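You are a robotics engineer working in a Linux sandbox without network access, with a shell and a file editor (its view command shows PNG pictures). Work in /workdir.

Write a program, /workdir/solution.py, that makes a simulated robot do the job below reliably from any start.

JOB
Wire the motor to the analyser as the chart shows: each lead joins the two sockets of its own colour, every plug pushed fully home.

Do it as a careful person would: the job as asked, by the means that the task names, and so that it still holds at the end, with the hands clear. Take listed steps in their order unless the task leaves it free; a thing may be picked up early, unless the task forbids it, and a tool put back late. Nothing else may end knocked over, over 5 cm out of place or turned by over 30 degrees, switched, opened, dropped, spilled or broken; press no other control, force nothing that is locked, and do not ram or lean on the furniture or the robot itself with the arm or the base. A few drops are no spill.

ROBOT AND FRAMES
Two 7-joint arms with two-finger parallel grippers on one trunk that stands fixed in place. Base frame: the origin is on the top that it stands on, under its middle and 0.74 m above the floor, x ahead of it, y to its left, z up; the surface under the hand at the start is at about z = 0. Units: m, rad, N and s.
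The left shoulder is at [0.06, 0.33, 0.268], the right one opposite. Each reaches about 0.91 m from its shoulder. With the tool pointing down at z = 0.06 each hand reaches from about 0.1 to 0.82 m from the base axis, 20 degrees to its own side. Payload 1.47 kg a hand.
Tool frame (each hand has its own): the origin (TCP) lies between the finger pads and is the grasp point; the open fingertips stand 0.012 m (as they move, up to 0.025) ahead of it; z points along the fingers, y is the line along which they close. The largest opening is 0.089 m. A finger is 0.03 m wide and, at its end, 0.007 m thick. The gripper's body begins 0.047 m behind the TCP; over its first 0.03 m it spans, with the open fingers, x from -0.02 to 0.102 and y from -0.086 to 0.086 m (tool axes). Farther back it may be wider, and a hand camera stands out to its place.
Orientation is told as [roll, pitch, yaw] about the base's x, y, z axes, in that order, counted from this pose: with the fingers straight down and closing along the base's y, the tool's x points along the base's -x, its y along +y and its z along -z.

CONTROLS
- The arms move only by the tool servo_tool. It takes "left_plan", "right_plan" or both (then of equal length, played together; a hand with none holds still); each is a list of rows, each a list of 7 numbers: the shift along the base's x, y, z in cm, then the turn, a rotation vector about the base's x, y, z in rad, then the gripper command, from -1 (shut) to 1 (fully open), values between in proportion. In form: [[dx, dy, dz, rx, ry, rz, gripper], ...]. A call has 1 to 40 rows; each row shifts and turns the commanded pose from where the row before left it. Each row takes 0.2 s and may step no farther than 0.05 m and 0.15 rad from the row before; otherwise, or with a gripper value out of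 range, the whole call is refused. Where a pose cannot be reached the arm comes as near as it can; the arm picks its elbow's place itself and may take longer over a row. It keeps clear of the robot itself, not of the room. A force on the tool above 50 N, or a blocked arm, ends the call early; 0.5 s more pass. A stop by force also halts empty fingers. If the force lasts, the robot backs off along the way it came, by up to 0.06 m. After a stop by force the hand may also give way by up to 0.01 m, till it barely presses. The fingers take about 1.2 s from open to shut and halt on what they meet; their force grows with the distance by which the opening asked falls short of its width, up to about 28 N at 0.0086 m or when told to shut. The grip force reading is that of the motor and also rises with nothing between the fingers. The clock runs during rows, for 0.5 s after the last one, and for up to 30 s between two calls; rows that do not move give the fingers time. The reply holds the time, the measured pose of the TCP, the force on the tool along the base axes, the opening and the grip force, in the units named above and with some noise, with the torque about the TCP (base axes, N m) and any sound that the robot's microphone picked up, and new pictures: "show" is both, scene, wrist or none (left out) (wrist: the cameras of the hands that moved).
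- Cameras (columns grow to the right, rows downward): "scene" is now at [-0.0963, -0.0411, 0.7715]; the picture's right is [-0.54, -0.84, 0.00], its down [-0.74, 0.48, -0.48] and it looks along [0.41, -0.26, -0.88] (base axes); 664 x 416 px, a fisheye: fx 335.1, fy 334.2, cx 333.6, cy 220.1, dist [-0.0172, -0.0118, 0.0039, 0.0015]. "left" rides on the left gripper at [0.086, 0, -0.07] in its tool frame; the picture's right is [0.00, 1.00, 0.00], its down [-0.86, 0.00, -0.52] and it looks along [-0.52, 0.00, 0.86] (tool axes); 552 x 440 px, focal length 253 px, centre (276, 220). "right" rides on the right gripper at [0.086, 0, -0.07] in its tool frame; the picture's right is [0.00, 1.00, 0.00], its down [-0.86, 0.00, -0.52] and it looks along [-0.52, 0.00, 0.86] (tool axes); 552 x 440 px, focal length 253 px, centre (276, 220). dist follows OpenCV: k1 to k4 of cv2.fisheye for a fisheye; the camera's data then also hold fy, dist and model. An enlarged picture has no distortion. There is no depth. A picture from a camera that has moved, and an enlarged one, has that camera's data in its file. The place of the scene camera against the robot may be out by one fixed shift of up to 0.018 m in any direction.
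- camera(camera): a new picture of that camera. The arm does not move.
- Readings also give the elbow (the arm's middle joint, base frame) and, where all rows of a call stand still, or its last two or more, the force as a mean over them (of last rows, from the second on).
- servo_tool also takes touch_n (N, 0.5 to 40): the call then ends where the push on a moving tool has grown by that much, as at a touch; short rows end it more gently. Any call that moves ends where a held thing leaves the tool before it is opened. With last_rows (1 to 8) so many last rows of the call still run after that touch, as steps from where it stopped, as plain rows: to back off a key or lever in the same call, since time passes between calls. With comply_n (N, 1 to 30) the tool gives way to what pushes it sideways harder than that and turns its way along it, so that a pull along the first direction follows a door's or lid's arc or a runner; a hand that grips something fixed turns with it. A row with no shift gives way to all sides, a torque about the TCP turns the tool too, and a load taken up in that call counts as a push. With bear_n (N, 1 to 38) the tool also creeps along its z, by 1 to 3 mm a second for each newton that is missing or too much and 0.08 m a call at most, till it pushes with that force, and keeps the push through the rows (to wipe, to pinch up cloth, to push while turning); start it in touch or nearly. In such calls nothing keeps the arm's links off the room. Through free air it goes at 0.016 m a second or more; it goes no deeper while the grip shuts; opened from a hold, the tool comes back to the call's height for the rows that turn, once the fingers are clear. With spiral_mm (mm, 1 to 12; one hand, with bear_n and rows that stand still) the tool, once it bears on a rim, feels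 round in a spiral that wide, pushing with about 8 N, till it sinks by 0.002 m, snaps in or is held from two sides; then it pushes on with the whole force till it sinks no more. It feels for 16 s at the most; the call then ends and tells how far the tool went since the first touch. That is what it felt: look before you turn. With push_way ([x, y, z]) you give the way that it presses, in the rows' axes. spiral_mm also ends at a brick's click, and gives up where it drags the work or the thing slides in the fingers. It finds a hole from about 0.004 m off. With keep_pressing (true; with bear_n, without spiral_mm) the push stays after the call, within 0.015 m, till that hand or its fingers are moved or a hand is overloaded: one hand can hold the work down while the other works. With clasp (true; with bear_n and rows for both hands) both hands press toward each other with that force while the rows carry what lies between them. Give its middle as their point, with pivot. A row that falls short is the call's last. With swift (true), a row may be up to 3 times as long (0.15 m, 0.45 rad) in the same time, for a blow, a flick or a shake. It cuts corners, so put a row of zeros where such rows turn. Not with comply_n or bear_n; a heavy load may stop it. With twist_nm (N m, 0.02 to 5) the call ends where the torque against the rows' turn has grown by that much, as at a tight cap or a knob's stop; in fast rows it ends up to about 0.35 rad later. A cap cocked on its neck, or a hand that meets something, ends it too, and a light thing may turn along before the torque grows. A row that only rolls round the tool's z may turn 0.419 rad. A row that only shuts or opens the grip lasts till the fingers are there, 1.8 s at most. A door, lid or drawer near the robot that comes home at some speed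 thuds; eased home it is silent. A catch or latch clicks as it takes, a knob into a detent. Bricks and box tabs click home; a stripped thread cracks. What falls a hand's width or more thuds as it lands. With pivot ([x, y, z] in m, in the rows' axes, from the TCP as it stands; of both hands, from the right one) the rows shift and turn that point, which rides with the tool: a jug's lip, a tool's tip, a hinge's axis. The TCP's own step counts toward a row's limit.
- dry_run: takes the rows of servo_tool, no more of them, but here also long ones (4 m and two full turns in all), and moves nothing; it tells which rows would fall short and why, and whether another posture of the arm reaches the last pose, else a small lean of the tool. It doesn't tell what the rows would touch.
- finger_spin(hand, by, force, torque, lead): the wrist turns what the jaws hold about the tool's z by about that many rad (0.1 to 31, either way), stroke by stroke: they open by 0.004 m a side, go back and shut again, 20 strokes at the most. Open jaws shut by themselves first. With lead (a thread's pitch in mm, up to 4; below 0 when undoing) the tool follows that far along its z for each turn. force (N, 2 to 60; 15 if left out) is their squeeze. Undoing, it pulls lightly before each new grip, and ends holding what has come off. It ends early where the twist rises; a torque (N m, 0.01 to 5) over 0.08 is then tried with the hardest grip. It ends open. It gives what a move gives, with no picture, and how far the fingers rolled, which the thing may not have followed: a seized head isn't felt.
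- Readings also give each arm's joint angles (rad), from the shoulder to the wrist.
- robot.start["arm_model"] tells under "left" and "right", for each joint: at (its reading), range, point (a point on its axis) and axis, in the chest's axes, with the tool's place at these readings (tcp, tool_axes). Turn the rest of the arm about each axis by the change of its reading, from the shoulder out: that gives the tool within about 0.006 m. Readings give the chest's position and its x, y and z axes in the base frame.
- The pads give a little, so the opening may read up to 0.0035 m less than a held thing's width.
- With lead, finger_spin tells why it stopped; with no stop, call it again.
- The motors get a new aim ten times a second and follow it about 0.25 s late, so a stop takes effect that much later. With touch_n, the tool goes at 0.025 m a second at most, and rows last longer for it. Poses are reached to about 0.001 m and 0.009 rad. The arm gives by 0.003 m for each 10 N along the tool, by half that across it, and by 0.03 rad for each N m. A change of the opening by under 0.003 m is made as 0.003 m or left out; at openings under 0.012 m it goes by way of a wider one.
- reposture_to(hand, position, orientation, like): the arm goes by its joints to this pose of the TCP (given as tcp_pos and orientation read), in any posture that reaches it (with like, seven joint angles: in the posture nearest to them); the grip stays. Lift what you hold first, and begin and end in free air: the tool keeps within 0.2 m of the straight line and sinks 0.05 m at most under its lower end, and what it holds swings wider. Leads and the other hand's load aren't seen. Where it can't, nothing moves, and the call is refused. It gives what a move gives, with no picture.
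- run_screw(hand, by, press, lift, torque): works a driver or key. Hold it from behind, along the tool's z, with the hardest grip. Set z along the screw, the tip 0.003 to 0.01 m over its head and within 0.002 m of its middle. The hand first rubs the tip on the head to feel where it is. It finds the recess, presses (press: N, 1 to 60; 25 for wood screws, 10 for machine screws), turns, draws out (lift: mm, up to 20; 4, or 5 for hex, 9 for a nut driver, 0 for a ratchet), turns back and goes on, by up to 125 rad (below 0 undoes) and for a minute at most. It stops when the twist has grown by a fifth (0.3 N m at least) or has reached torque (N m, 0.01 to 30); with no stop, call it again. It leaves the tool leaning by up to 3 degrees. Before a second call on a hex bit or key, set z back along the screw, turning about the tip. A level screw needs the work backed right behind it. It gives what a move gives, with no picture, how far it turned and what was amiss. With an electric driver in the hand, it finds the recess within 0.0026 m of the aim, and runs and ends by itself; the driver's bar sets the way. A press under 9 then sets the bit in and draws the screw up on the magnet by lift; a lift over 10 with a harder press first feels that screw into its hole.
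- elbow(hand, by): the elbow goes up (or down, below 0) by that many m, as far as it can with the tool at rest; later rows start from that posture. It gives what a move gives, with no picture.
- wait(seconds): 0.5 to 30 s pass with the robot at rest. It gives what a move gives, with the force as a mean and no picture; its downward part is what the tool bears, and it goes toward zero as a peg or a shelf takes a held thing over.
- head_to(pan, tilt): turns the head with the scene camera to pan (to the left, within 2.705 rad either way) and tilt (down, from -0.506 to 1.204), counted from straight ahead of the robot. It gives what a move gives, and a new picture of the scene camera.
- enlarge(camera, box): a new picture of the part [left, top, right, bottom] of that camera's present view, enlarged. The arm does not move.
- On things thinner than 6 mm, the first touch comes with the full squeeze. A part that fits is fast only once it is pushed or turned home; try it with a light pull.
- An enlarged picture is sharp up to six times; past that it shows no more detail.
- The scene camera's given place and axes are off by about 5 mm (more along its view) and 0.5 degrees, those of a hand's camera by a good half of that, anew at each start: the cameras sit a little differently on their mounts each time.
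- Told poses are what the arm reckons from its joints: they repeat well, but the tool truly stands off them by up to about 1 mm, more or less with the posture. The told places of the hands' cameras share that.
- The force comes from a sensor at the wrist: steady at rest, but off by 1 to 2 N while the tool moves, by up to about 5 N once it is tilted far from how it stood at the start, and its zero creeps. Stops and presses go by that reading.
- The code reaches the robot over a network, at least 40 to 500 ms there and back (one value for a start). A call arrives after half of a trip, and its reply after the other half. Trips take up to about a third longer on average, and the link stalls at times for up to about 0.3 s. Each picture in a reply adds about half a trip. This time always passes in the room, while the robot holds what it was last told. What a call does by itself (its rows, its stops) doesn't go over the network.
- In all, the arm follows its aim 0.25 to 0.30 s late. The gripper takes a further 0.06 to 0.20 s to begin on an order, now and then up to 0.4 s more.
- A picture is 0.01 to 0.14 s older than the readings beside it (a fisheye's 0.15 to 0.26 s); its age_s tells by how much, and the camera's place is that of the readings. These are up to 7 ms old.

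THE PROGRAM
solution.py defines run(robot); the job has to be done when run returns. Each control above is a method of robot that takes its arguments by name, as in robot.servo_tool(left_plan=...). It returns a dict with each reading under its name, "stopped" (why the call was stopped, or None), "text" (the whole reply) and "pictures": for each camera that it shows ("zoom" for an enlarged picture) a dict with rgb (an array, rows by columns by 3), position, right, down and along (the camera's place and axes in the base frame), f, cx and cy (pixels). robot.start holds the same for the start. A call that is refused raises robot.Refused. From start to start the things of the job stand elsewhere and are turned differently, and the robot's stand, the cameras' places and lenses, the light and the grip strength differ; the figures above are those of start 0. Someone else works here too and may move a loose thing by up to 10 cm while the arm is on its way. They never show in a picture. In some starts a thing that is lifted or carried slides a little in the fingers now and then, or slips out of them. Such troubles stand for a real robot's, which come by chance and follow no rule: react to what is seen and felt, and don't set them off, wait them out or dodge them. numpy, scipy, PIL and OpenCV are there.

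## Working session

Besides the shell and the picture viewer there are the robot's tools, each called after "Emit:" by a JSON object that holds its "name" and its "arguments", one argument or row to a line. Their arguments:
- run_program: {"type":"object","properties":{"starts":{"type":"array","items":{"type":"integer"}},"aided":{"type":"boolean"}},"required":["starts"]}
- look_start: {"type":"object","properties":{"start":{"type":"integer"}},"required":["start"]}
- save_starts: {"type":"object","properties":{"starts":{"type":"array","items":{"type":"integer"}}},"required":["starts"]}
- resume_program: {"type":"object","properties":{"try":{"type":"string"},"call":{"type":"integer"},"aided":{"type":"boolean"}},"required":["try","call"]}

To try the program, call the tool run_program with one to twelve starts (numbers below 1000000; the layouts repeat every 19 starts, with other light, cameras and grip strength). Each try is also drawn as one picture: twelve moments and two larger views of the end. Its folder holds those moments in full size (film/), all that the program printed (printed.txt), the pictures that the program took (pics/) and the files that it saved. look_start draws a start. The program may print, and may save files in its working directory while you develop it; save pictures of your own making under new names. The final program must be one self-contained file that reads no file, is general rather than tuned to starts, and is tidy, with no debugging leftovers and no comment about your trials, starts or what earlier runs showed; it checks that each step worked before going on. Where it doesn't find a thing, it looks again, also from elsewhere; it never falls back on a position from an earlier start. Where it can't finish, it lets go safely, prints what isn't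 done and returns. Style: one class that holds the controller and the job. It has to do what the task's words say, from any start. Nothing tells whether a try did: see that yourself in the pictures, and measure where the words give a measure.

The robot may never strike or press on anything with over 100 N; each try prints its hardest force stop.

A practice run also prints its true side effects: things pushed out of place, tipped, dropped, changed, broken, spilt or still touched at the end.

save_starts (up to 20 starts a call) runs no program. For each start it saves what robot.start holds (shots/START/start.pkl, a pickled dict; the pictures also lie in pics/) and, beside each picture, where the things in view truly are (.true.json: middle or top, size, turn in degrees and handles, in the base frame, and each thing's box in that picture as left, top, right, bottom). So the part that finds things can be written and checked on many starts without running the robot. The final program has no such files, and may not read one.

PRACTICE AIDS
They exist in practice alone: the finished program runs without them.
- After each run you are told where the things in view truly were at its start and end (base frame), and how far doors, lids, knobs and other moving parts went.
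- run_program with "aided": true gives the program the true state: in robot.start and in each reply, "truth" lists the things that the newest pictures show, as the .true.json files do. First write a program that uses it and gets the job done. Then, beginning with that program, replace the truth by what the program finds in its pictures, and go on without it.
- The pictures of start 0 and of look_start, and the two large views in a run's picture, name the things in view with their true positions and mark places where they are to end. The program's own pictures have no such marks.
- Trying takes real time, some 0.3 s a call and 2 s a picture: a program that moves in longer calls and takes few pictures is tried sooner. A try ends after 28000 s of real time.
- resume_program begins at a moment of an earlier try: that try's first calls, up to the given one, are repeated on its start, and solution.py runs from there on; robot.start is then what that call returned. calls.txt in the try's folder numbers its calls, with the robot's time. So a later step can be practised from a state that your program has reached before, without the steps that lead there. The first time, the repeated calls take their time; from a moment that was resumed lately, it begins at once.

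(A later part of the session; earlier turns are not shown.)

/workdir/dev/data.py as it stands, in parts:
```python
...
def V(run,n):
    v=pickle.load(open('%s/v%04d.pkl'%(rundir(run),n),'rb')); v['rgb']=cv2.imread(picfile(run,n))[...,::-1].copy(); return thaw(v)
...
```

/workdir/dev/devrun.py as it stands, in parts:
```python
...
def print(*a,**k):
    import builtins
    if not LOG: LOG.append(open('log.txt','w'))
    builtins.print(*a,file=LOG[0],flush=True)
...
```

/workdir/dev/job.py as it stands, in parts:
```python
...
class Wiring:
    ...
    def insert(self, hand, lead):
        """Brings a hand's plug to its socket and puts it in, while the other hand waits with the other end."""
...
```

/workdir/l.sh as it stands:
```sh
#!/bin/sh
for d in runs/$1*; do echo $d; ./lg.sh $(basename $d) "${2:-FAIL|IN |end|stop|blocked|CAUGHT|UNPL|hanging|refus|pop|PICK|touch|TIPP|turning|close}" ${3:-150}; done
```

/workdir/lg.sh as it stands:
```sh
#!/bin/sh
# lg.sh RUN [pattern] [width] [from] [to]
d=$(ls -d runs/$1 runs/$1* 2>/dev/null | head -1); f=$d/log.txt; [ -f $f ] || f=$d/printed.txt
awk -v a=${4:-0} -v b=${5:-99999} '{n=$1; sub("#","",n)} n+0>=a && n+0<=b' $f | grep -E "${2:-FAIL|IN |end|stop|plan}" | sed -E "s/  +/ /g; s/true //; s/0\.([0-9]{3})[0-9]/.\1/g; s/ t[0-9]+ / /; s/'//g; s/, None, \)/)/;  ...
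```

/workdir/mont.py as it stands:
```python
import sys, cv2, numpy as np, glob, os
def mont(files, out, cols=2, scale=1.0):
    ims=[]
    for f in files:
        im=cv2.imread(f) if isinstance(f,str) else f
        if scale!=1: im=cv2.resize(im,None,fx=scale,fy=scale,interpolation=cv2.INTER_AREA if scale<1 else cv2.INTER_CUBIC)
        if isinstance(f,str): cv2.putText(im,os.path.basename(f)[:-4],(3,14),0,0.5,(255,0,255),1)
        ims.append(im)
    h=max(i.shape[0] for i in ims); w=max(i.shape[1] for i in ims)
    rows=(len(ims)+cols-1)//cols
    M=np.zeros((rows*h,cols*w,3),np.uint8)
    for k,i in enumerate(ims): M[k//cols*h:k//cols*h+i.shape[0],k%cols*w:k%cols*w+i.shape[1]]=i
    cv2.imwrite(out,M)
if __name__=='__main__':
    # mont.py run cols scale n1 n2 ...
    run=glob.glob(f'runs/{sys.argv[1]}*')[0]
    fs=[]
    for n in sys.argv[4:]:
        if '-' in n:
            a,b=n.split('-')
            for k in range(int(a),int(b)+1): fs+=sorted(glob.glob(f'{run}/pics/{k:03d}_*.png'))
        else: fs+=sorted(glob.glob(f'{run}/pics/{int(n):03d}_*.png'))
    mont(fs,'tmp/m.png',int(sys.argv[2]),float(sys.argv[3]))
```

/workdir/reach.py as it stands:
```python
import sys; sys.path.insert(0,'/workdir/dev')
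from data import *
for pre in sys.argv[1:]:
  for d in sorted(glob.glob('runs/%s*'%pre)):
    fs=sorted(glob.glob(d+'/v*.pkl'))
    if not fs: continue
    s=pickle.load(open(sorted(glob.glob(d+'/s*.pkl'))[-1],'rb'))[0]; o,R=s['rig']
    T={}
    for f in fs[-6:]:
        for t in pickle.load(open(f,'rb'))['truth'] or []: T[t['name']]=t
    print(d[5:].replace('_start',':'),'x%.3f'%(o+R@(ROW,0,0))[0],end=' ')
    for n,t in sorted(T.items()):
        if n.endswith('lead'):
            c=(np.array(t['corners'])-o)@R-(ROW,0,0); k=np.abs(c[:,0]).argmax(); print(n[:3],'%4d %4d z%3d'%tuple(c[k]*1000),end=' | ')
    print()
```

```bash
cd /workdir; cat tmp/f1.txt tmp/f2.txt | cut -c1-150; sed -n 1,80p dev/fake.py | cut -c1-200
```

```text
0 in 8 calls 343 far 0.297 big 1.7 10s [10, 10, 10, 10]
1 in 8 calls 348 far 0.301 big 2.1 12s [10, 10, 10, 10]
2 in 8 calls 332 far 0.299 big 1.8 10s [10, 10, 10, 10]
3 in 8 calls 351 far 0.297 big 1.6 12s [10, 10, 10, 10]
4 in 8 calls 366 far 0.294 big 1.5 13s [10, 10, 10, 10]
5 in 8 calls 337 far 0.304 big 2.0 11s [10, 10, 10, 10]
6 in 8 calls 352 far 0.300 big 1.4 8s [10, 10, 10, 10]
7 in 8 calls 380 far 0.295 big 1.7 9s [7, 10, 10, 7]
8 in 8 calls 341 far 0.307 big 1.1 7s [4, 10, 4, 4]
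9 in 8 calls 351 far 0.295 big 2.1 8s [10, 10, 10, 10]
10 in 8 calls 345 far 0.295 big 2.3 10s [10, 10, 10, 10]
11 in 8 calls 344 far 0.297 big 1.3 11s [10, 10, 10, 7]
12 in 8 calls 356 far 0.294 big 1.8 12s [10, 10, 10, 10]
13 in 8 calls 341 far 0.294 big 2.0 11s [10, 10, 10, 10]
14 in 8 calls 335 far 0.297 big 1.6 13s [10, 10, 10, 10]
15 in 8 calls 329 far 0.294 big 1.5 9s [10, 10, 10, 10]
16 in 8 calls 445 far 0.294 big 1.4 15s [10, 10, 10, 10]
     3 bla:the right hand has no postur[catch get_ready]
     1 PUT
17 in 8 calls 355 far 0.294 big 2.0 8s [10, 10, 10, 10]
18 in 8 calls 346 far 0.326 big 1.9 9s [10, 10, 10, 10]
"Kinematic stand-in for the robot, to test the planning offline."
import sys,traceback; sys.path.insert(0,'/workdir/dev')
from off import *
class Robot:
    Refused=KeyError
    def __init__(s,w): s.w=w; s.n=0; s.far=0; s.big=0
    def note(s):
        w=s.w
        if all(w.grips.values()):
            a,b=(joined(w.pose(h),w.grips[h].held) for h in HANDS); s.far=max(s.far,np.linalg.norm(a[0]-0.034*a[1][:,2]-b[0]+0.034*b[1][:,2]))
        for h,g in w.grips.items():
            if g and w.lead and (w.lead,BLOCK[OTHER[h]]) in w.plugged:
                a=joined(w.pose(h),g.held); s.far=max(s.far,np.linalg.norm(a[0]-0.034*a[1][:,2]-w.socket_pose((w.lead,BLOCK[OTHER[h]]))[0]-0.034*UP))
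    def servo_tool(s,left_plan=None,right_plan=None,**o):
        w=s.w; s.n+=1
        for h,rows in zip(HANDS,(left_plan,right_plan)):
            for r in rows or []:
                p,R=w.pose(h); q=w.follow(h,w.joints(h),p+np.array(r[:3])/100,turned(r[3:6])@R); put(w,h,np.clip(q,*w.limits[h].T)); s.note()
                w.now[h+'_width']=max((r[6]+1)/2*FULL_WIDTH,0.017 if w.lead=='black' else 0.013)
        w.now['stopped']=None; w.now['text']=''; return w.now
    def reposture_to(s,hand,position,orientation,like):
        s.big=max(s.big,np.abs(np.array(like)-s.w.joints(hand))[:6].max()); put(s.w,hand,like); s.n+=1; s.note(); s.w.now['stopped']=None; return s.w.now
    def wait(s,seconds): return s.w.now
RANGES=[]; FS=1
class Fake(Wiring):
    lead=None
    def zoom(s,*a): return None
    def spot(s,views,lead,guess): return guess
    def search_for(s,lead): pass
    def guesses(s,*a): return [(CATCH_PLACE,np.eye(3))]
    def measure(s,*a,**k):
        h=[h for h in HANDS if s.grips[h]][0]; tool=s.pose(h); g=s.grips[h]
        if not hasattr(g,'off'):
            r=s.rnd; g.off=r.normal(0,0.02,3)*(1,1,0.3)+UP*0.035*(r.random()<0.3); g.R=turned(r.normal(0,0.08 if r.random()<0.7 else 0.3,3)*(1,1,0))@pin_down(r.normal(0,2.0 if g.chances>0 else 0.3))@a
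        if not hasattr(g,'bad'): g.bad=s.rnd.random()<s.flaky
        if g.bad: return (CATCH_PLACE,np.eye(3)),[0.1]*3
        Z=about(2,heading(tool[1][:,0]))
        return (free_end(tool,g.held)+Z@g.off,Z@g.R),[0.6,0.6,0.6]
    def turning_range(s,*a): r=super().turning_range(*a); RANGES.append(r); return r
    def close_in(s,hand,lead,plug,tool): return joined(inverse(s.pose(hand)),plug)
    def let_go(s,hand):
        super().let_go(hand); g=s.grips[OTHER[hand]]
        if g: g.__dict__.pop('off',0)
    def enter(s,hand,grip,socket,seat): s.glide(hand,joined(seat,inverse(grip.held)))
    def push_home(s,hand,grip,*a):
        if s.rnd.random()<s.flaky: grip.chances=0; raise RuntimeError('FLAKE')
    def lay_forward(s,hand,lead):
        n=s.robot.n; super().lay_forward(hand,lead); s.laid=getattr(s,'laid',[])+[round((s.socket_pose((lead,BLOCK[hand]))[0]-s.pose(hand)[0])@s.rig[1][:,0]*100+1) if s.robot.n>n else 0]
    def put_down(s,lead): super().put_down(lead); s.fails.append('PUT')
    def advance(s,lead): s.lead=lead; super().advance(lead)
    def attempt(s,step,*a):
        try: step(*a); return True
        except RuntimeError as e:
            s.fails.append('%s:%s[%s]%s'%(s.lead[:3],str(e)[:28],' '.join(f.name for f in traceback.extract_tb(e.__traceback__) if 'job.py' in f.filename and f.name not in('advance','glide','carry')),
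    def glide(s,hand,*poses,**o):
        try: return super().glide(hand,*poses,**o)
        except RuntimeError as e: s.why=' '+hand[0]+' '+whyway(s,hand,s.joints(hand),[s.pose(hand),*poses]); raise
def fake(s,seed=0,flaky=0):
    w=setup(s); del w.travel; w.__class__=Fake; w.robot=Robot(w); w.rnd=np.random.default_rng(seed*100+s); w.fails=[]; w.flaky=flaky; w.now['stopped']=None
    return w
if __name__=='__main__':
    seed=int(sys.argv[1]); flaky=float(sys.argv[2])
    for s in map(int,sys.argv[3:]):
        w=fake(s,seed,flaky); t=time.time()
        for lead in (LEADS[::-1] if seed%2 else LEADS):
            for k in range(5):
                if w.open_sockets(lead) and w.setbacks[lead]<12:
                    for h in HANDS: w.attempt(w.park,h)
                    w.wire(lead)
            w.loose[lead]=[]
        print(s,'in',len(w.plugged),'calls',w.robot.n,'far %.3f big %.1f'%(w.robot.far,w.robot.big),'%.0fs'%(time.time()-t),w.laid)
        for f in dict.fromkeys(w.fails):
            if 'FLAKE' not in f: print('    ',w.fails.count(f),f,flush=True)
```

Emit:
{"name": "run_program", "arguments": {
  "starts": [125,144,163,122,141,160,121,140,128,136,116,123],
  "aided": true
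}}

```text
start 125: the program ran to its end; ended at 1551 s after 870 calls; force stops 0; side effects: none; picture: runs/064_start125/film.png
truly, at the start (base frame, m): blue phase lead middle [0.378, -0.234, 0.042]; blue phase plug middle [0.302, -0.218, 0.006], turned 86.0 degrees; blue phase plug middle [0.3, -0.26, 0.006], turned 86.0 degrees; yellow phase lead middle [0.331, 0.351, 0.003]; yellow phase plug middle [0.23, 0.311, 0.006], turned 122.0 degrees; yellow phase plug middle [0.252, 0.276, 0.006], turned 122.0 degrees; orange phase lead middle [0.237, 0.238, 0.003]; orange phase plug middle [0.129, 0.23, 0.006], turned 105.0 degrees; orange phase plug middle [0.14, 0.189, 0.006], turned 105.0 degrees; sensor lead middle [0.296, -0.317, 0.003]; sensor plug middle [0.2, -0.361, 0.006], turned 125.0 degrees; sensor plug middle [0.224, -0.395, 0.006], turned 125.0 degrees; wiring chart middle [0.497, -0.076, 0.133], turned -98.0 degrees; motor test rig middle [0.208, -0.027, 0.027], turned -102.0 degrees
truly, at the end (base frame, m): blue phase lead middle [0.156, 0.005, 0.093]; blue phase plug middle [0.16, -0.083, 0.055], turned 17.0 degrees; blue phase plug middle [0.198, 0.101, 0.054], turned -126.0 degrees; yellow phase lead middle [0.121, -0.013, 0.087]; yellow phase plug middle [0.154, -0.112, 0.054], turned -105.0 degrees; yellow phase plug middle [0.192, 0.072, 0.055], turned -57.0 degrees; orange phase lead middle [0.115, -0.044, 0.085]; orange phase plug middle [0.148, -0.142, 0.055], turned -102.0 degrees; orange phase plug middle [0.186, 0.042, 0.054], turned -38.0 degrees; sensor lead middle [0.118, -0.014, 0.084]; sensor plug middle [0.167, -0.051, 0.057], turned -103.0 degrees; sensor plug middle [0.18, 0.012, 0.057], turned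 -101.0 degrees; wiring chart middle [0.497, -0.076, 0.133], turned -98.0 degrees

start 144: the program ran to its end; ended at 1774 s after 988 calls; force stops 0; side effects: none; picture: runs/064_start144/film.png
truly, at the start (base frame, m): blue phase lead middle [0.378, -0.234, 0.042]; blue phase plug middle [0.302, -0.218, 0.006], turned 86.0 degrees; blue phase plug middle [0.3, -0.26, 0.006], turned 86.0 degrees; yellow phase lead middle [0.331, 0.351, 0.003]; yellow phase plug middle [0.23, 0.311, 0.006], turned 122.0 degrees; orange phase lead middle [0.237, 0.238, 0.003]; orange phase plug middle [0.129, 0.23, 0.006], turned 105.0 degrees; orange phase plug middle [0.14, 0.189, 0.006], turned 105.0 degrees; sensor lead middle [0.296, -0.317, 0.003]; sensor plug middle [0.2, -0.361, 0.006], turned 125.0 degrees; sensor plug middle [0.224, -0.395, 0.006], turned 125.0 degrees; wiring chart middle [0.497, -0.076, 0.133], turned -98.0 degrees; motor test rig middle [0.208, -0.027, 0.027], turned -102.0 degrees
truly, at the end (base frame, m): blue phase lead middle [0.144, 0.014, 0.064]; blue phase plug middle [0.16, -0.083, 0.054], turned -21.0 degrees; blue phase plug middle [0.198, 0.101, 0.055], turned 168.0 degrees; yellow phase lead middle [0.122, -0.013, 0.085]; yellow phase plug middle [0.154, -0.112, 0.055], turned -106.0 degrees; yellow phase plug middle [0.192, 0.072, 0.054], turned -57.0 degrees; orange phase lead middle [0.114, -0.04, 0.085]; orange phase plug middle [0.148, -0.142, 0.054], turned -103.0 degrees; orange phase plug middle [0.186, 0.042, 0.056], turned -78.0 degrees; sensor lead middle [0.121, -0.018, 0.074]; sensor plug middle [0.166, -0.051, 0.057], turned -103.0 degrees; sensor plug middle [0.179, 0.011, 0.057], turned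 -100.0 degrees; wiring chart middle [0.497, -0.076, 0.133], turned -98.0 degrees

start 163: the program ran to its end; ended at 1518 s after 891 calls; force stops 0; side effects: none; picture: runs/064_start163/film.png
truly, at the start (base frame, m): blue phase lead middle [0.378, -0.234, 0.042]; blue phase plug middle [0.302, -0.218, 0.006], turned 86.0 degrees; blue phase plug middle [0.3, -0.26, 0.006], turned 86.0 degrees; yellow phase lead middle [0.331, 0.351, 0.003]; yellow phase plug middle [0.23, 0.311, 0.006], turned 122.0 degrees; yellow phase plug middle [0.252, 0.276, 0.006], turned 122.0 degrees; orange phase lead middle [0.237, 0.238, 0.003]; orange phase plug middle [0.129, 0.23, 0.006], turned 105.0 degrees; orange phase plug middle [0.14, 0.189, 0.006], turned 105.0 degrees; sensor lead middle [0.296, -0.317, 0.003]; sensor plug middle [0.2, -0.361, 0.006], turned 125.0 degrees; sensor plug middle [0.224, -0.395, 0.006], turned 125.0 degrees; wiring chart middle [0.497, -0.076, 0.133], turned -98.0 degrees; motor test rig middle [0.208, -0.027, 0.027], turned -102.0 degrees
truly, at the end (base frame, m): blue phase lead middle [0.136, 0.013, 0.079]; blue phase plug middle [0.16, -0.083, 0.054], turned -18.0 degrees; blue phase plug middle [0.198, 0.101, 0.055], turned 170.0 degrees; yellow phase lead middle [0.122, -0.013, 0.084]; yellow phase plug middle [0.154, -0.112, 0.055], turned -105.0 degrees; yellow phase plug middle [0.192, 0.072, 0.055], turned -55.0 degrees; orange phase lead middle [0.117, -0.034, 0.084]; orange phase plug middle [0.148, -0.142, 0.055], turned -146.0 degrees; orange phase plug middle [0.186, 0.043, 0.054], turned -90.0 degrees; sensor lead middle [0.125, -0.004, 0.071]; sensor plug middle [0.167, -0.052, 0.057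], turned -103.0 degrees; sensor plug middle [0.179, 0.011, 0.057], turned -101.0 degrees; wiring chart middle [0.497, -0.076, 0.133], turned -98.0 degrees

start 122: the program ran to its end; ended at 1774 s after 904 calls; force stops 0; side effects: none; picture: runs/064_start122/film.png
truly, at the start (base frame, m): blue phase lead middle [0.286, -0.238, 0.003]; blue phase plug middle [0.178, -0.24, 0.006], turned 102.0 degrees; blue phase plug middle [0.187, -0.281, 0.006], turned 102.0 degrees; yellow phase lead middle [0.405, 0.237, 0.003]; yellow phase plug middle [0.31, 0.288, 0.006], turned 72.0 degrees; yellow phase plug middle [0.297, 0.248, 0.006], turned 72.0 degrees; orange phase lead middle [0.273, 0.161, 0.003]; orange phase plug middle [0.171, 0.198, 0.006], turned 81.0 degrees; orange phase plug middle [0.165, 0.156, 0.006], turned 81.0 degrees; sensor lead middle [0.328, -0.337, 0.003]; sensor plug middle [0.219, -0.331, 0.006], turned 110.0 degrees; sensor plug middle [0.233, -0.37, 0.006], turned 110.0 degrees; wiring chart middle [0.479, -0.104, 0.133], turned -89.0 degrees; motor test rig middle [0.201, -0.036, 0.027], turned -86.0 degrees
truly, at the end (base frame, m): blue phase lead middle [0.111, -0.015, 0.087]; blue phase plug middle [0.17, -0.103, 0.055], turned -89.0 degrees; blue phase plug middle [0.157, 0.085, 0.054], turned -43.0 degrees; yellow phase lead middle [0.115, -0.045, 0.084]; yellow phase plug middle [0.172, -0.133, 0.055], turned -91.0 degrees; yellow phase plug middle [0.159, 0.055, 0.055], turned -37.0 degrees; orange phase lead middle [0.114, -0.069, 0.097]; orange phase plug middle [0.174, -0.162, 0.054], turned -122.0 degrees; orange phase plug middle [0.161, 0.025, 0.055], turned -84.0 degrees; sensor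 lead middle [0.159, 0.007, 0.07]; sensor plug middle [0.168, -0.07, 0.057], turned -86.0 degrees; sensor plug middle [0.163, -0.008, 0.057], turned -86.0 degrees; wiring chart middle [0.479, -0.104, 0.133], turned -89.0 degrees

start 141: the program ran to its end; ended at 1463 s after 863 calls; force stops 0; side effects: none; picture: runs/064_start141/film.png
truly, at the start (base frame, m): blue phase lead middle [0.286, -0.238, 0.003]; blue phase plug middle [0.178, -0.24, 0.006], turned 102.0 degrees; blue phase plug middle [0.187, -0.281, 0.006], turned 102.0 degrees; yellow phase lead middle [0.405, 0.237, 0.003]; yellow phase plug middle [0.31, 0.288, 0.006], turned 72.0 degrees; yellow phase plug middle [0.297, 0.248, 0.006], turned 72.0 degrees; orange phase lead middle [0.273, 0.161, 0.003]; orange phase plug middle [0.171, 0.198, 0.006], turned 81.0 degrees; orange phase plug middle [0.165, 0.156, 0.006], turned 81.0 degrees; sensor lead middle [0.328, -0.337, 0.003]; sensor plug middle [0.219, -0.331, 0.006], turned 110.0 degrees; sensor plug middle [0.233, -0.37, 0.006], turned 110.0 degrees; wiring chart middle [0.479, -0.104, 0.133], turned -89.0 degrees; motor test rig middle [0.201, -0.036, 0.027], turned -86.0 degrees
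truly, at the end (base frame, m): blue phase lead middle [0.109, -0.015, 0.094]; blue phase plug middle [0.17, -0.103, 0.054], turned -89.0 degrees; blue phase plug middle [0.157, 0.085, 0.055], turned -52.0 degrees; yellow phase lead middle [0.112, -0.038, 0.093]; yellow phase plug middle [0.172, -0.132, 0.055], turned -132.0 degrees; yellow phase plug middle [0.159, 0.055, 0.056], turned -79.0 degrees; orange phase lead middle [0.113, -0.07, 0.099]; orange phase plug middle [0.174, -0.162, 0.056], turned -112.0 degrees; orange phase plug middle [0.161, 0.025, 0.055], turned -84.0 degrees; sensor lead middle [0.112, -0.037, 0.07]; sensor plug middle [0.167, -0.07, 0.057], turned -87.0 degrees; sensor plug middle [0.163, -0.007, 0.058], turned -86.0 degrees; wiring chart middle [0.479, -0.104, 0.133], turned -89.0 degrees

start 160: the program ran to its end; ended at 1554 s after 884 calls; force stops 0; side effects: none; picture: runs/064_start160/film.png
truly, at the start (base frame, m): blue phase lead middle [0.286, -0.238, 0.003]; blue phase plug middle [0.178, -0.24, 0.006], turned 102.0 degrees; blue phase plug middle [0.187, -0.281, 0.006], turned 102.0 degrees; yellow phase lead middle [0.405, 0.237, 0.003]; yellow phase plug middle [0.31, 0.288, 0.006], turned 72.0 degrees; yellow phase plug middle [0.297, 0.248, 0.006], turned 72.0 degrees; orange phase lead middle [0.273, 0.161, 0.003]; orange phase plug middle [0.171, 0.198, 0.006], turned 81.0 degrees; orange phase plug middle [0.165, 0.156, 0.006], turned 81.0 degrees; sensor lead middle [0.328, -0.337, 0.003]; sensor plug middle [0.219, -0.331, 0.006], turned 110.0 degrees; sensor plug middle [0.233, -0.37, 0.006], turned 110.0 degrees; wiring chart middle [0.479, -0.104, 0.133], turned -89.0 degrees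; motor test rig middle [0.201, -0.036, 0.027], turned -86.0 degrees
truly, at the end (base frame, m): blue phase lead middle [0.109, -0.014, 0.096]; blue phase plug middle [0.17, -0.103, 0.055], turned -88.0 degrees; blue phase plug middle [0.157, 0.085, 0.054], turned -59.0 degrees; yellow phase lead middle [0.112, -0.038, 0.095]; yellow phase plug middle [0.172, -0.132, 0.056], turned -133.0 degrees; yellow phase plug middle [0.159, 0.055, 0.054], turned -79.0 degrees; orange phase lead middle [0.113, -0.07, 0.099]; orange phase plug middle [0.174, -0.162, 0.055], turned -113.0 degrees; orange phase plug middle [0.161, 0.025, 0.055], turned -84.0 degrees; sensor lead middle [0.112, -0.037, 0.072]; sensor plug middle [0.167, -0.07, 0.057], turned -87.0 degrees; sensor plug middle [0.163, -0.006, 0.058], turned -85.0 degrees; wiring chart middle [0.479, -0.104, 0.133], turned -89.0 degrees

start 121: the program ran to its end; ended at 1535 s after 879 calls; force stops 0; side effects: none; picture: runs/064_start121/film.png
truly, at the start (base frame, m): blue phase lead middle [0.141, -0.133, 0.025]; blue phase plug middle [0.041, -0.123, 0.006], turned 97.0 degrees; blue phase plug middle [0.045, -0.165, 0.006], turned 97.0 degrees; yellow phase lead middle [0.327, 0.391, 0.003]; yellow phase plug middle [0.22, 0.377, 0.006], turned 109.0 degrees; yellow phase plug middle [0.233, 0.337, 0.006], turned 109.0 degrees; orange phase lead middle [0.242, 0.222, 0.003]; orange phase plug middle [0.138, 0.253, 0.006], turned 84.0 degrees; orange phase plug middle [0.134, 0.211, 0.006], turned 84.0 degrees; sensor lead middle [0.317, -0.231, 0.003]; sensor plug middle [0.218, -0.268, 0.006], turned 122.0 degrees; sensor plug middle [0.24, -0.304, 0.006], turned 122.0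 degrees; wiring chart middle [0.519, -0.085, 0.133], turned -79.0 degrees; motor test rig middle [0.214, 0.002, 0.027], turned -78.0 degrees
truly, at the end (base frame, m): blue phase lead middle [0.119, 0.017, 0.088]; blue phase plug middle [0.192, -0.068, 0.055], turned -121.0 degrees; yellow phase lead middle [0.127, -0.019, 0.089]; yellow phase plug middle [0.199, -0.098, 0.055], turned -80.0 degrees; yellow phase plug middle [0.159, 0.086, 0.055], turned -46.0 degrees; orange phase lead middle [0.139, -0.049, 0.094]; orange phase plug middle [0.205, -0.127, 0.055], turned -76.0 degrees; orange phase plug middle [0.165, 0.057, 0.054], turned -28.0 degrees; sensor lead middle [0.128, -0.013, 0.073]; sensor plug middle [0.186, -0.038, 0.057], turned -79.0 degrees; sensor plug middle [0.172, 0.024, 0.057], turned -76.0 degrees; wiring chart middle [0.519, -0.085, 0.133], turned -79.0 degrees

start 140: the program ran to its end; ended at 2024 s after 966 calls; force stops 0; side effects: none; picture: runs/064_start140/film.png
truly, at the start (base frame, m): blue phase lead middle [0.141, -0.133, 0.025]; blue phase plug middle [0.041, -0.123, 0.006], turned 97.0 degrees; blue phase plug middle [0.045, -0.165, 0.006], turned 97.0 degrees; yellow phase lead middle [0.327, 0.391, 0.003]; yellow phase plug middle [0.22, 0.377, 0.006], turned 109.0 degrees; yellow phase plug middle [0.233, 0.337, 0.006], turned 109.0 degrees; orange phase lead middle [0.242, 0.222, 0.003]; orange phase plug middle [0.138, 0.253, 0.006], turned 84.0 degrees; orange phase plug middle [0.134, 0.211, 0.006], turned 84.0 degrees; sensor lead middle [0.317, -0.231, 0.003]; sensor plug middle [0.218, -0.268, 0.006], turned 122.0 degrees; sensor plug middle [0.24, -0.304, 0.006], turned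 122.0 degrees; wiring chart middle [0.519, -0.085, 0.133], turned -79.0 degrees; motor test rig middle [0.214, 0.002, 0.027], turned -78.0 degrees
truly, at the end (base frame, m): blue phase lead middle [0.125, 0.003, 0.106]; blue phase plug middle [0.192, -0.068, 0.055], turned -30.0 degrees; yellow phase lead middle [0.13, -0.019, 0.081]; yellow phase plug middle [0.199, -0.098, 0.055], turned -80.0 degrees; yellow phase plug middle [0.159, 0.086, 0.055], turned -33.0 degrees; orange phase lead middle [0.132, -0.044, 0.107]; orange phase plug middle [0.205, -0.127, 0.056], turned -81.0 degrees; sensor lead middle [0.126, -0.011, 0.075]; sensor plug middle [0.186, -0.038, 0.058], turned -79.0 degrees; sensor plug middle [0.172, 0.024, 0.057], turned -77.0 degrees; wiring chart middle [0.519, -0.085, 0.133], turned -79.0 degrees

start 128: the program ran to its end; ended at 1664 s after 906 calls; force stops 0; side effects: none; picture: runs/064_start128/film.png
truly, at the start (base frame, m): blue phase lead middle [0.238, -0.223, 0.003]; blue phase plug middle [0.127, -0.214, 0.006], turned 113.0 degrees; blue phase plug middle [0.144, -0.253, 0.006], turned 113.0 degrees; yellow phase lead middle [0.255, 0.274, 0.003]; yellow phase plug middle [0.149, 0.297, 0.006], turned 89.0 degrees; yellow phase plug middle [0.148, 0.255, 0.006], turned 89.0 degrees; orange phase lead middle [0.192, 0.102, 0.003]; orange phase plug middle [0.112, 0.091, 0.006], turned 73.0 degrees; orange phase plug middle [0.1, 0.051, 0.006], turned 73.0 degrees; sensor lead middle [0.447, -0.339, 0.003]; sensor plug middle [0.341, -0.341, 0.006], turned 103.0 degrees; sensor plug middle [0.35, -0.382, 0.006], turned 103.0 degrees; wiring chart middle [0.568, 0.013, 0.133], turned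 -92.0 degrees; motor test rig middle [0.28, -0.044, 0.027], turned -99.0 degrees
truly, at the end (base frame, m): blue phase lead middle [0.206, 0.011, 0.084]; blue phase plug middle [0.235, -0.102, 0.055], turned -167.0 degrees; yellow phase lead middle [0.206, -0.037, 0.073]; yellow phase plug middle [0.26, 0.054, 0.055], turned -53.0 degrees; yellow phase plug middle [0.23, -0.131, 0.055], turned -69.0 degrees; orange phase lead middle [0.188, -0.068, 0.099]; orange phase plug middle [0.225, -0.161, 0.055], turned -98.0 degrees; orange phase plug middle [0.255, 0.025, 0.054], turned -55.0 degrees; sensor lead middle [0.196, -0.043, 0.057]; sensor plug middle [0.24, -0.071, 0.057], turned -99.0 degrees; sensor plug middle [0.25, -0.006, 0.058], turned -98.0 degrees

start 136: the program ran to its end; ended at 2092 s after 1137 calls; force stops 0; side effects: none; picture: runs/064_start136/film.png
truly, at the start (base frame, m): blue phase lead middle [0.409, -0.269, 0.003]; blue phase plug middle [0.317, -0.213, 0.006], turned 69.0 degrees; blue phase plug middle [0.302, -0.252, 0.006], turned 69.0 degrees; yellow phase lead middle [0.446, 0.405, 0.003]; yellow phase plug middle [0.338, 0.412, 0.006], turned 98.0 degrees; yellow phase plug middle [0.343, 0.37, 0.006], turned 98.0 degrees; orange phase lead middle [0.383, 0.21, 0.02]; orange phase plug middle [0.346, 0.253, 0.006], turned 56.0 degrees; orange phase plug middle [0.323, 0.218, 0.006], turned 56.0 degrees; sensor lead middle [0.36, -0.365, 0.003]; sensor plug middle [0.275, -0.301, 0.006], turned 64.0 degrees; sensor plug middle [0.257, -0.339, 0.006], turned 64.0 degrees; wiring chart middle [0.531, 0.077, 0.133], turned -88.0 degrees; motor test rig middle [0.25, 0.013, 0.027], turned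 -91.0 degrees
truly, at the end (base frame, m): blue phase lead middle [0.162, 0.041, 0.09]; blue phase plug middle [0.214, -0.05, 0.055], turned -95.0 degrees; blue phase plug middle [0.216, 0.138, 0.055], turned -45.0 degrees; yellow phase lead middle [0.165, 0.009, 0.079]; yellow phase plug middle [0.213, -0.08, 0.055], turned -94.0 degrees; yellow phase plug middle [0.215, 0.108, 0.054], turned -30.0 degrees; orange phase lead middle [0.182, -0.031, 0.102]; orange phase plug middle [0.213, -0.11, 0.055], turned 134.0 degrees; orange phase plug middle [0.215, 0.078, 0.055], turned 56.0 degrees; sensor lead middle [0.158, 0.009, 0.065]; sensor plug middle [0.214, -0.019, 0.057], turned -92.0 degrees; sensor plug middle [0.215, 0.046, 0.057], turned -91.0 degrees; wiring chart middle [0.531, 0.077, 0.133], turned -88.0 degrees

start 116: the program ran to its end; ended at 1623 s after 861 calls; force stops 0; side effects: none; picture: runs/064_start116/film.png
truly, at the start (base frame, m): blue phase lead middle [0.403, -0.207, 0.003]; blue phase plug middle [0.295, -0.226, 0.006], turned 115.0 degrees; blue phase plug middle [0.312, -0.264, 0.006], turned 115.0 degrees; yellow phase lead middle [0.296, 0.229, 0.003]; yellow phase plug middle [0.191, 0.257, 0.006], turned 86.0 degrees; yellow phase plug middle [0.188, 0.215, 0.006], turned 86.0 degrees; orange phase lead middle [0.28, 0.147, 0.003]; orange phase plug middle [0.175, 0.139, 0.006], turned 99.0 degrees; orange phase plug middle [0.182, 0.098, 0.006], turned 99.0 degrees; sensor lead middle [0.45, -0.344, 0.003]; sensor plug middle [0.357, -0.356, 0.006], turned 125.0 degrees; sensor plug middle [0.381, -0.39, 0.006], turned 125.0 degrees; wiring chart middle [0.595, -0.127, 0.133], turned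 -90.0 degrees; motor test rig middle [0.346, -0.025, 0.027], turned -81.0 degrees
truly, at the end (base frame, m): blue phase lead middle [0.253, -0.012, 0.098]; blue phase plug middle [0.321, -0.094, 0.055], turned -86.0 degrees; blue phase plug middle [0.292, 0.091, 0.055], turned -36.0 degrees; yellow phase lead middle [0.259, -0.037, 0.088]; yellow phase plug middle [0.325, -0.124, 0.055], turned -117.0 degrees; yellow phase plug middle [0.296, 0.062, 0.054], turned -77.0 degrees; orange phase lead middle [0.265, -0.073, 0.09]; orange phase plug middle [0.33, -0.154, 0.055], turned -81.0 degrees; orange phase plug middle [0.301, 0.032, 0.055], turned -35.0 degrees; sensor lead middle [0.28, -0.039, 0.052]; sensor plug middle [0.306, 0.001, 0.057], turned -83.0 degrees; sensor plug middle [0.316, -0.062, 0.057], turned -79.0 degrees; wiring chart middle [0.595, -0.127, 0.133], turned -90.0 degrees

start 123: the program ran to its end; ended at 1611 s after 882 calls; force stops 0; side effects: none; picture: runs/064_start123/film.png
truly, at the start (base frame, m): blue phase lead middle [0.393, -0.293, 0.003]; blue phase plug middle [0.315, -0.218, 0.006], turned 57.0 degrees; blue phase plug middle [0.292, -0.254, 0.006], turned 57.0 degrees; yellow phase lead middle [0.438, 0.296, 0.003]; yellow phase plug middle [0.333, 0.321, 0.006], turned 87.0 degrees; yellow phase plug middle [0.331, 0.279, 0.006], turned 87.0 degrees; orange phase lead middle [0.366, 0.166, 0.003]; orange phase plug middle [0.281, 0.203, 0.006], turned 53.0 degrees; orange phase plug middle [0.255, 0.17, 0.006], turned 53.0 degrees; sensor lead middle [0.27, -0.328, 0.003]; sensor plug middle [0.188, -0.262, 0.006], turned 62.0 degrees; sensor plug middle [0.168, -0.299, 0.006],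 turned 62.0 degrees; motor test rig middle [0.372, -0.007, 0.027], turned -91.0 degrees; wiring chart middle [0.604, -0.08, 0.133], turned -99.0 degrees
truly, at the end (base frame, m): blue phase lead middle [0.283, 0.021, 0.094]; blue phase plug middle [0.335, -0.071, 0.054], turned -95.0 degrees; blue phase plug middle [0.338, 0.117, 0.054], turned -47.0 degrees; yellow phase lead middle [0.285, -0.01, 0.083]; yellow phase plug middle [0.335, -0.101, 0.055], turned -95.0 degrees; yellow phase plug middle [0.337, 0.088, 0.055], turned -45.0 degrees; orange phase lead middle [0.283, -0.045, 0.101]; orange phase plug middle [0.334, -0.131, 0.054], turned -77.0 degrees; orange phase plug middle [0.337, 0.058, 0.055], turned -79.0 degrees; sensor lead middle [0.277, -0.009, 0.068]; sensor plug middle [0.335, -0.039, 0.057], turned -92.0 degrees; sensor plug middle [0.337, 0.026, 0.057], turned -92.0 degrees; wiring chart middle [0.604, -0.08, 0.133], turned -99.0 degrees
```

```bash
cd /workdir; python3 reach.py 064; ./l.sh 064 'FAIL|TUCKED|PUT|UNPL|RAKED|TIPPED| end |stop:|refused|pop|thud' 150; cat homes.py
```

```text
064:116 x0.311 blu -102   51 z 99 | ora  -98  -10 z 84 | sen  -61   26 z 11 | yel  -98  -22 z 79 | 
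064:121 x0.179 blu  -92    0 z 95 | ora  -98  -13 z 98 | sen  -96   23 z 31 | yel -103   19 z 83 | 
064:122 x0.164 blu -100    3 z 69 | ora -100  -51 z 98 | sen   30   92 z 42 | yel  -95   20 z 72 | 
064:123 x0.337 blu -102   49 z 92 | ora -104  -73 z104 | sen -113   14 z 32 | yel  -97   18 z 71 | 
064:125 x0.173 blu  -39  -46 z122 | ora  -98  -61 z 68 | sen -109    1 z 48 | yel -100   19 z 78 | 
064:128 x0.244 blu  -70   91 z 63 | ora  -97  -79 z 98 | sen  -85   -3 z  5 | yel  -72  -28 z 46 | 
064:136 x0.214 blu  -99   48 z 83 | ora  -46 -117 z127 | sen -108    9 z 26 | yel  -92   16 z 63 | 
064:140 x0.178 blu  -63  -53 z118 | ora  -92   19 z120 | sen -100   26 z 38 | yel  -97   19 z 69 | 
064:141 x0.165 blu -104    4 z 86 | ora -102  -52 z102 | sen -100  -12 z 39 | yel -100   28 z 81 | 
064:144 x0.173 blu  -37  103 z 75 | ora -102   -7 z 74 | sen  -96  -30 z 31 | yel  -98   21 z 72 | 
064:160 x0.166 blu -104    4 z 89 | ora -102  -52 z103 | sen  -99  -13 z 42 | yel -100   28 z 84 | 
064:163 x0.173 blu  -44   95 z 92 | ora  -98  -48 z 75 | sen  -91   27 z 26 | yel  -97   18 z 71 | 
runs/064_start116
#860 end 8 {black: 0, yellow: 0, blue: 0, orange: 0}
runs/064_start121
#211 TUCKED right
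#878 end 8 {black: 0, yellow: 0, blue: 0, orange: 0}
runs/064_start122
#241 TUCKED left
#903 end 8 {black: 0, yellow: 0, blue: 0, orange: 0}
runs/064_start123
 #461 refused reposture_to it found no way there; nothing moved {hand: left, position: [0.249, 0.055, 0.599], orientation: [0.0, -0.34, -1.571], like:
#880 end 8 {black: 0, yellow: 0, blue: 0, orange: 0}
runs/064_start125
#436 TUCKED left
#869 end 8 {black: 0, yellow: 0, blue: 0, orange: 0}
runs/064_start128
 #102 stop: stopped in row 1 (right hand): the held thing left the tool; the commanded pose is now the measured one
#102 FAIL stopped in row 1 (right hand): the held thing left the tool; the commanded pose is now the measured one [advance, insert, together, carry, g
#905 end 8 {black: 1, yellow: 0, blue: 0, orange: 0}
runs/064_start136
 #640 refused reposture_to it found no way there; nothing moved {hand: right, position: [0.25, -0.053, 0.596], orientation: [0.0, -0.34, 1.571], like:
#679 TIPPED right [ .002 .333 -.942]
#680 FAIL the orange plug is not seen hanging at the catching place [advance, catch, present]
#759 FAIL the orange plug is caught askew [advance, catch]
#845 FAIL the orange plug is caught askew [advance, catch]
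#927 FAIL the orange plug is caught askew [advance, catch]
#1135 end 8 {black: 0, yellow: 0, blue: 0, orange: 4}
runs/064_start140
#221 TUCKED right
 #694 [heard: thud, thud]
#716 FAIL the arms way is not free [advance, pick_up, glide]
#721 FAIL the arms way is not free [withdraw, glide]
#744 FAIL the arms way is not free [advance, pick_up, glide]
#750 FAIL the arms way is not free [withdraw, glide]
#965 end 8 {black: 0, yellow: 0, blue: 0, orange: 2}
runs/064_start141
#229 TUCKED left
 #261 refused reposture_to it found no way there; nothing moved {hand: right, position: [0.249, -0.056, 0.597], orientation: [-0.0, -0.34, 1.571], lik
#861 end 8 {black: 0, yellow: 0, blue: 0, orange: 0}
runs/064_start144
#474 TUCKED left
 #906 [heard: pop]
#908 UNPLUGGED left
#930 RAKED
#987 end 8 {black: 0, yellow: 0, blue: 1, orange: 0}
runs/064_start160
#239 TUCKED left
 #271 refused reposture_to it found no way there; nothing moved {hand: right, position: [0.25, -0.054, 0.6], orientation: [-0.0, -0.34, 1.571], like: 
#882 end 8 {black: 0, yellow: 0, blue: 0, orange: 0}
runs/064_start163
#473 TUCKED right
#890 end 8 {black: 0, yellow: 0, blue: 0, orange: 0}
import sys,re; sys.path.insert(0,'/workdir/dev')
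from data import *
def cases(pat):
  for d in sorted(glob.glob('runs/'+pat+'*')):
    run=d.split('/')[1]
    N=[int(l.split()[0]) for l in open(d+'/calls.txt') if l.split()[3]=='enlarge']
    for l in open(d+'/log.txt'):
        a=l.split()
        if len(a)>3 and a[2]=='IN':
            n=int(a[0][1:]); k=N.index(n); sock=tuple(re.findall(r"'(\w+)'",l)[:2])
            yield run,N[k:k+3],sock,SN(run,n)
def height(w,view,socket,rig,lifts=(0,0.003,0.006)):
    lead=socket[0]; p,R=w.socket_pose(socket,rig)
    seat=p,R@pin_down(0)
    parts=[(c,SHADED[lead]) for c,_ in plug_parts(lead)[:2]]
    out=[]
    for lift in lifts:
        x,(sh,)=fit(lambda x:[(view,parts,nudged(raised(seat,lift),x))],[0.0003,0.001,0.003,0.02,0.005,0.02 if lead=='black' else 0.3],NEAR[1:])
        out.append((sh,(lift-x[2])*1000,parts,nudged(raised(seat,lift),x)))
    return out
if __name__=='__main__':
  ims=[]
  for run,N,sock,w in cases(sys.argv[1]):
    s=''
    for n in N[2:]:
        v=V(run,n); rig,sh=w.fit_rig([v],w.rig); H=height(w,v,sock,rig); s+=' | rig %.2f %s '%(sh,((w.socket_pose(sock,rig)[0]-w.socket_pose(sock)[0])*1000).round(1))+' '.join('%.2f:%4.1f'%o[:2] for o in H)
        b=max(H,key=lambda o:o[0]); im=draw(v,[b[2:]],1.5,240,0.002); ims.append(im)
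    print(run[-2:],N[1],sock[0][:3],sock[1][:3],s)
  mont(ims[:24],'/workdir/tmp/m.png',6,1)
```

```bash
cd /workdir; awk '{n=substr($1,2)+0} n>=655&&n<=800' runs/064_start140/log.txt | cut -c1-220 | head -40; python3 - <<'E'
import sys; sys.path.insert(0,'/workdir/dev')
from data import *
C=[(int(l.split()[0]),l.split()[3]) for l in open('runs/064_start140/calls.txt')]
N=[n for n,k in C if k in('camera',) and 660<n<790]; print(N)
mont([cv2.resize(V('064_start140',n)['rgb'][...,::-1],(600,376)) for n in N[:9]],'tmp/m.png',3,1)
E
```

```text
#668 t1424 hanging [18. 25. -5.] tilt5 to-44 x22 [0.81 0.73 0.54] | err [ 1.4  1.3 -1.1] true yaw72 tilt85
#674 t1437 close [ 0. -0. -0.] [0.89] flat0.00 | err [ 1.4  1.3 -1.1] true yaw72 tilt85
#678 t1443 CAUGHT left w0.0128 [-10.6 0.0 31.0] b35.0 | err [ 0.8  1.6 -0.2] true yaw74 tilt89
#679 t1445 == orange
#693 t1479 HANDED right
   #694 ['heard: thud, thud']
#699 t1491 GAPS left bla 1.1(0.23) yel 0.4(0.41) blu 0.0(0.11)
#703 t1499 GAPS right bla 0.0(0.22) yel 0.0(0.36) blu 0.0(0.32)
#704 t1500 == 
#706 t1500 stock bla0 yel0 blu0 ora2 0.3s
#709 t1504 == orange
#714 t1514 spot [0.3496 0.1307 0.0059] h57 t18.3 r2 [0.92 0.88] | err [-0.5  0.7  0. ] true yaw-37 tilt19
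#716 t1518 SWUNG right [ 0.87  0.04  0.22  2.57  0.4  -0.18 -0.32] [ 0.87  0.04  0.22  2.57  0.4  -0.18 -0.32]
#716 t1518   blocked rig7:4@1.0 [ 0.87  0.04  0.22  2.57  0.4  -0.18 -0.32]
#716 t1518 FAIL Run the arm's way is not free ['advance:1864', 'pick_up:1454', 'glide:901']
   #719 STRAYED [ 1.12  0.04 -0.1   2.58  0.06 -0.18 -0.04] [0.873, 0.042, 0.223, 2.566, 0.398, -0.175, -0.325]
   #720 STRAYED [ 1.29  0.04 -0.31  2.58 -0.12 -0.18  0.11] [0.859, 0.042, 0.236, 2.567, 0.387, -0.176, -0.316]
   #721 STRAYED [ 1.43  0.04 -0.49  2.57 -0.32 -0.18  0.29] [0.869, 0.042, 0.225, 2.567, 0.393, -0.175, -0.319]
#721 t1525 SWUNG right [ 0.87  0.04  0.22  2.57  0.4  -0.18 -0.32] [ 0.87  0.04  0.22  2.57  0.39 -0.18 -0.32]
#721 t1525   blocked jump:55@0.5 [ 0.87  0.04  0.22  2.57  0.39 -0.18 -0.32]
#721 t1525 FAIL Run the arm's way is not free ['withdraw:1827', 'glide:901']
#727 t1537 GAPS left bla 1.2(0.22) yel 0.3(0.41) blu 0.0(0.12)
#731 t1546 GAPS right bla 0.0(0.21) yel 0.0(0.35) blu 0.0(0.34)
#732 t1547 == 
#734 t1547 stock bla0 yel0 blu0 ora2 0.3s
#737 t1552 == orange
#742 t1562 spot [0.3495 0.1308 0.0058] h57 t18.4 r0 [0.91 0.88] | err [-0.6  0.8 -0. ] true yaw-37 tilt19
#744 t1565 SWUNG right [ 0.76  0.04  0.36  2.56  0.48 -0.18 -0.39] [ 0.77  0.04  0.35  2.56  0.48 -0.18 -0.4 ]
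#744 t1565   blocked rig7:4@1.0 [ 0.77  0.04  0.35  2.56  0.48 -0.18 -0.4 ]
#744 t1565 FAIL Run the arm's way is not free ['advance:1864', 'pick_up:1454', 'glide:901']
   #747 STRAYED [ 0.98  0.04  0.08  2.58  0.23 -0.17 -0.18] [0.773, 0.045, 0.342, 2.56, 0.487, -0.176, -0.401]
   #748 STRAYED [ 1.16  0.04 -0.13  2.58  0.05 -0.17 -0.03] [0.787, 0.045, 0.33, 2.56, 0.494, -0.176, -0.407]
   #749 STRAYED [ 1.32  0.04 -0.34  2.58 -0.13 -0.17  0.13] [0.813, 0.045, 0.305, 2.559, 0.504, -0.175, -0.414]
   #750 STRAYED [ 1.45  0.04 -0.52  2.57 -0.35 -0.17  0.31] [0.796, 0.047, 0.319, 2.564, 0.48, -0.185, -0.393]
#750 t1574 SWUNG right [ 0.77  0.04  0.35  2.56  0.48 -0.18 -0.4 ] [ 0.8   0.05  0.32  2.56  0.48 -0.18 -0.39]
#750 t1574   blocked jump:55@0.5 [ 0.8   0.05  0.32  2.56  0.48 -0.18 -0.39]
#750 t1574 FAIL Run the arm's way is not free ['withdraw:1827', 'glide:901']
#756 t1586 GAPS left bla 1.1(0.24) yel 0.4(0.42) blu 0.0(0.13)
#760 t1594 GAPS right bla 0.0(0.21) yel 0.0(0.33) blu 0.0(0.33)
#761 t1596 == 
[680, 710, 717, 722, 738, 745, 751, 767, 778]
```

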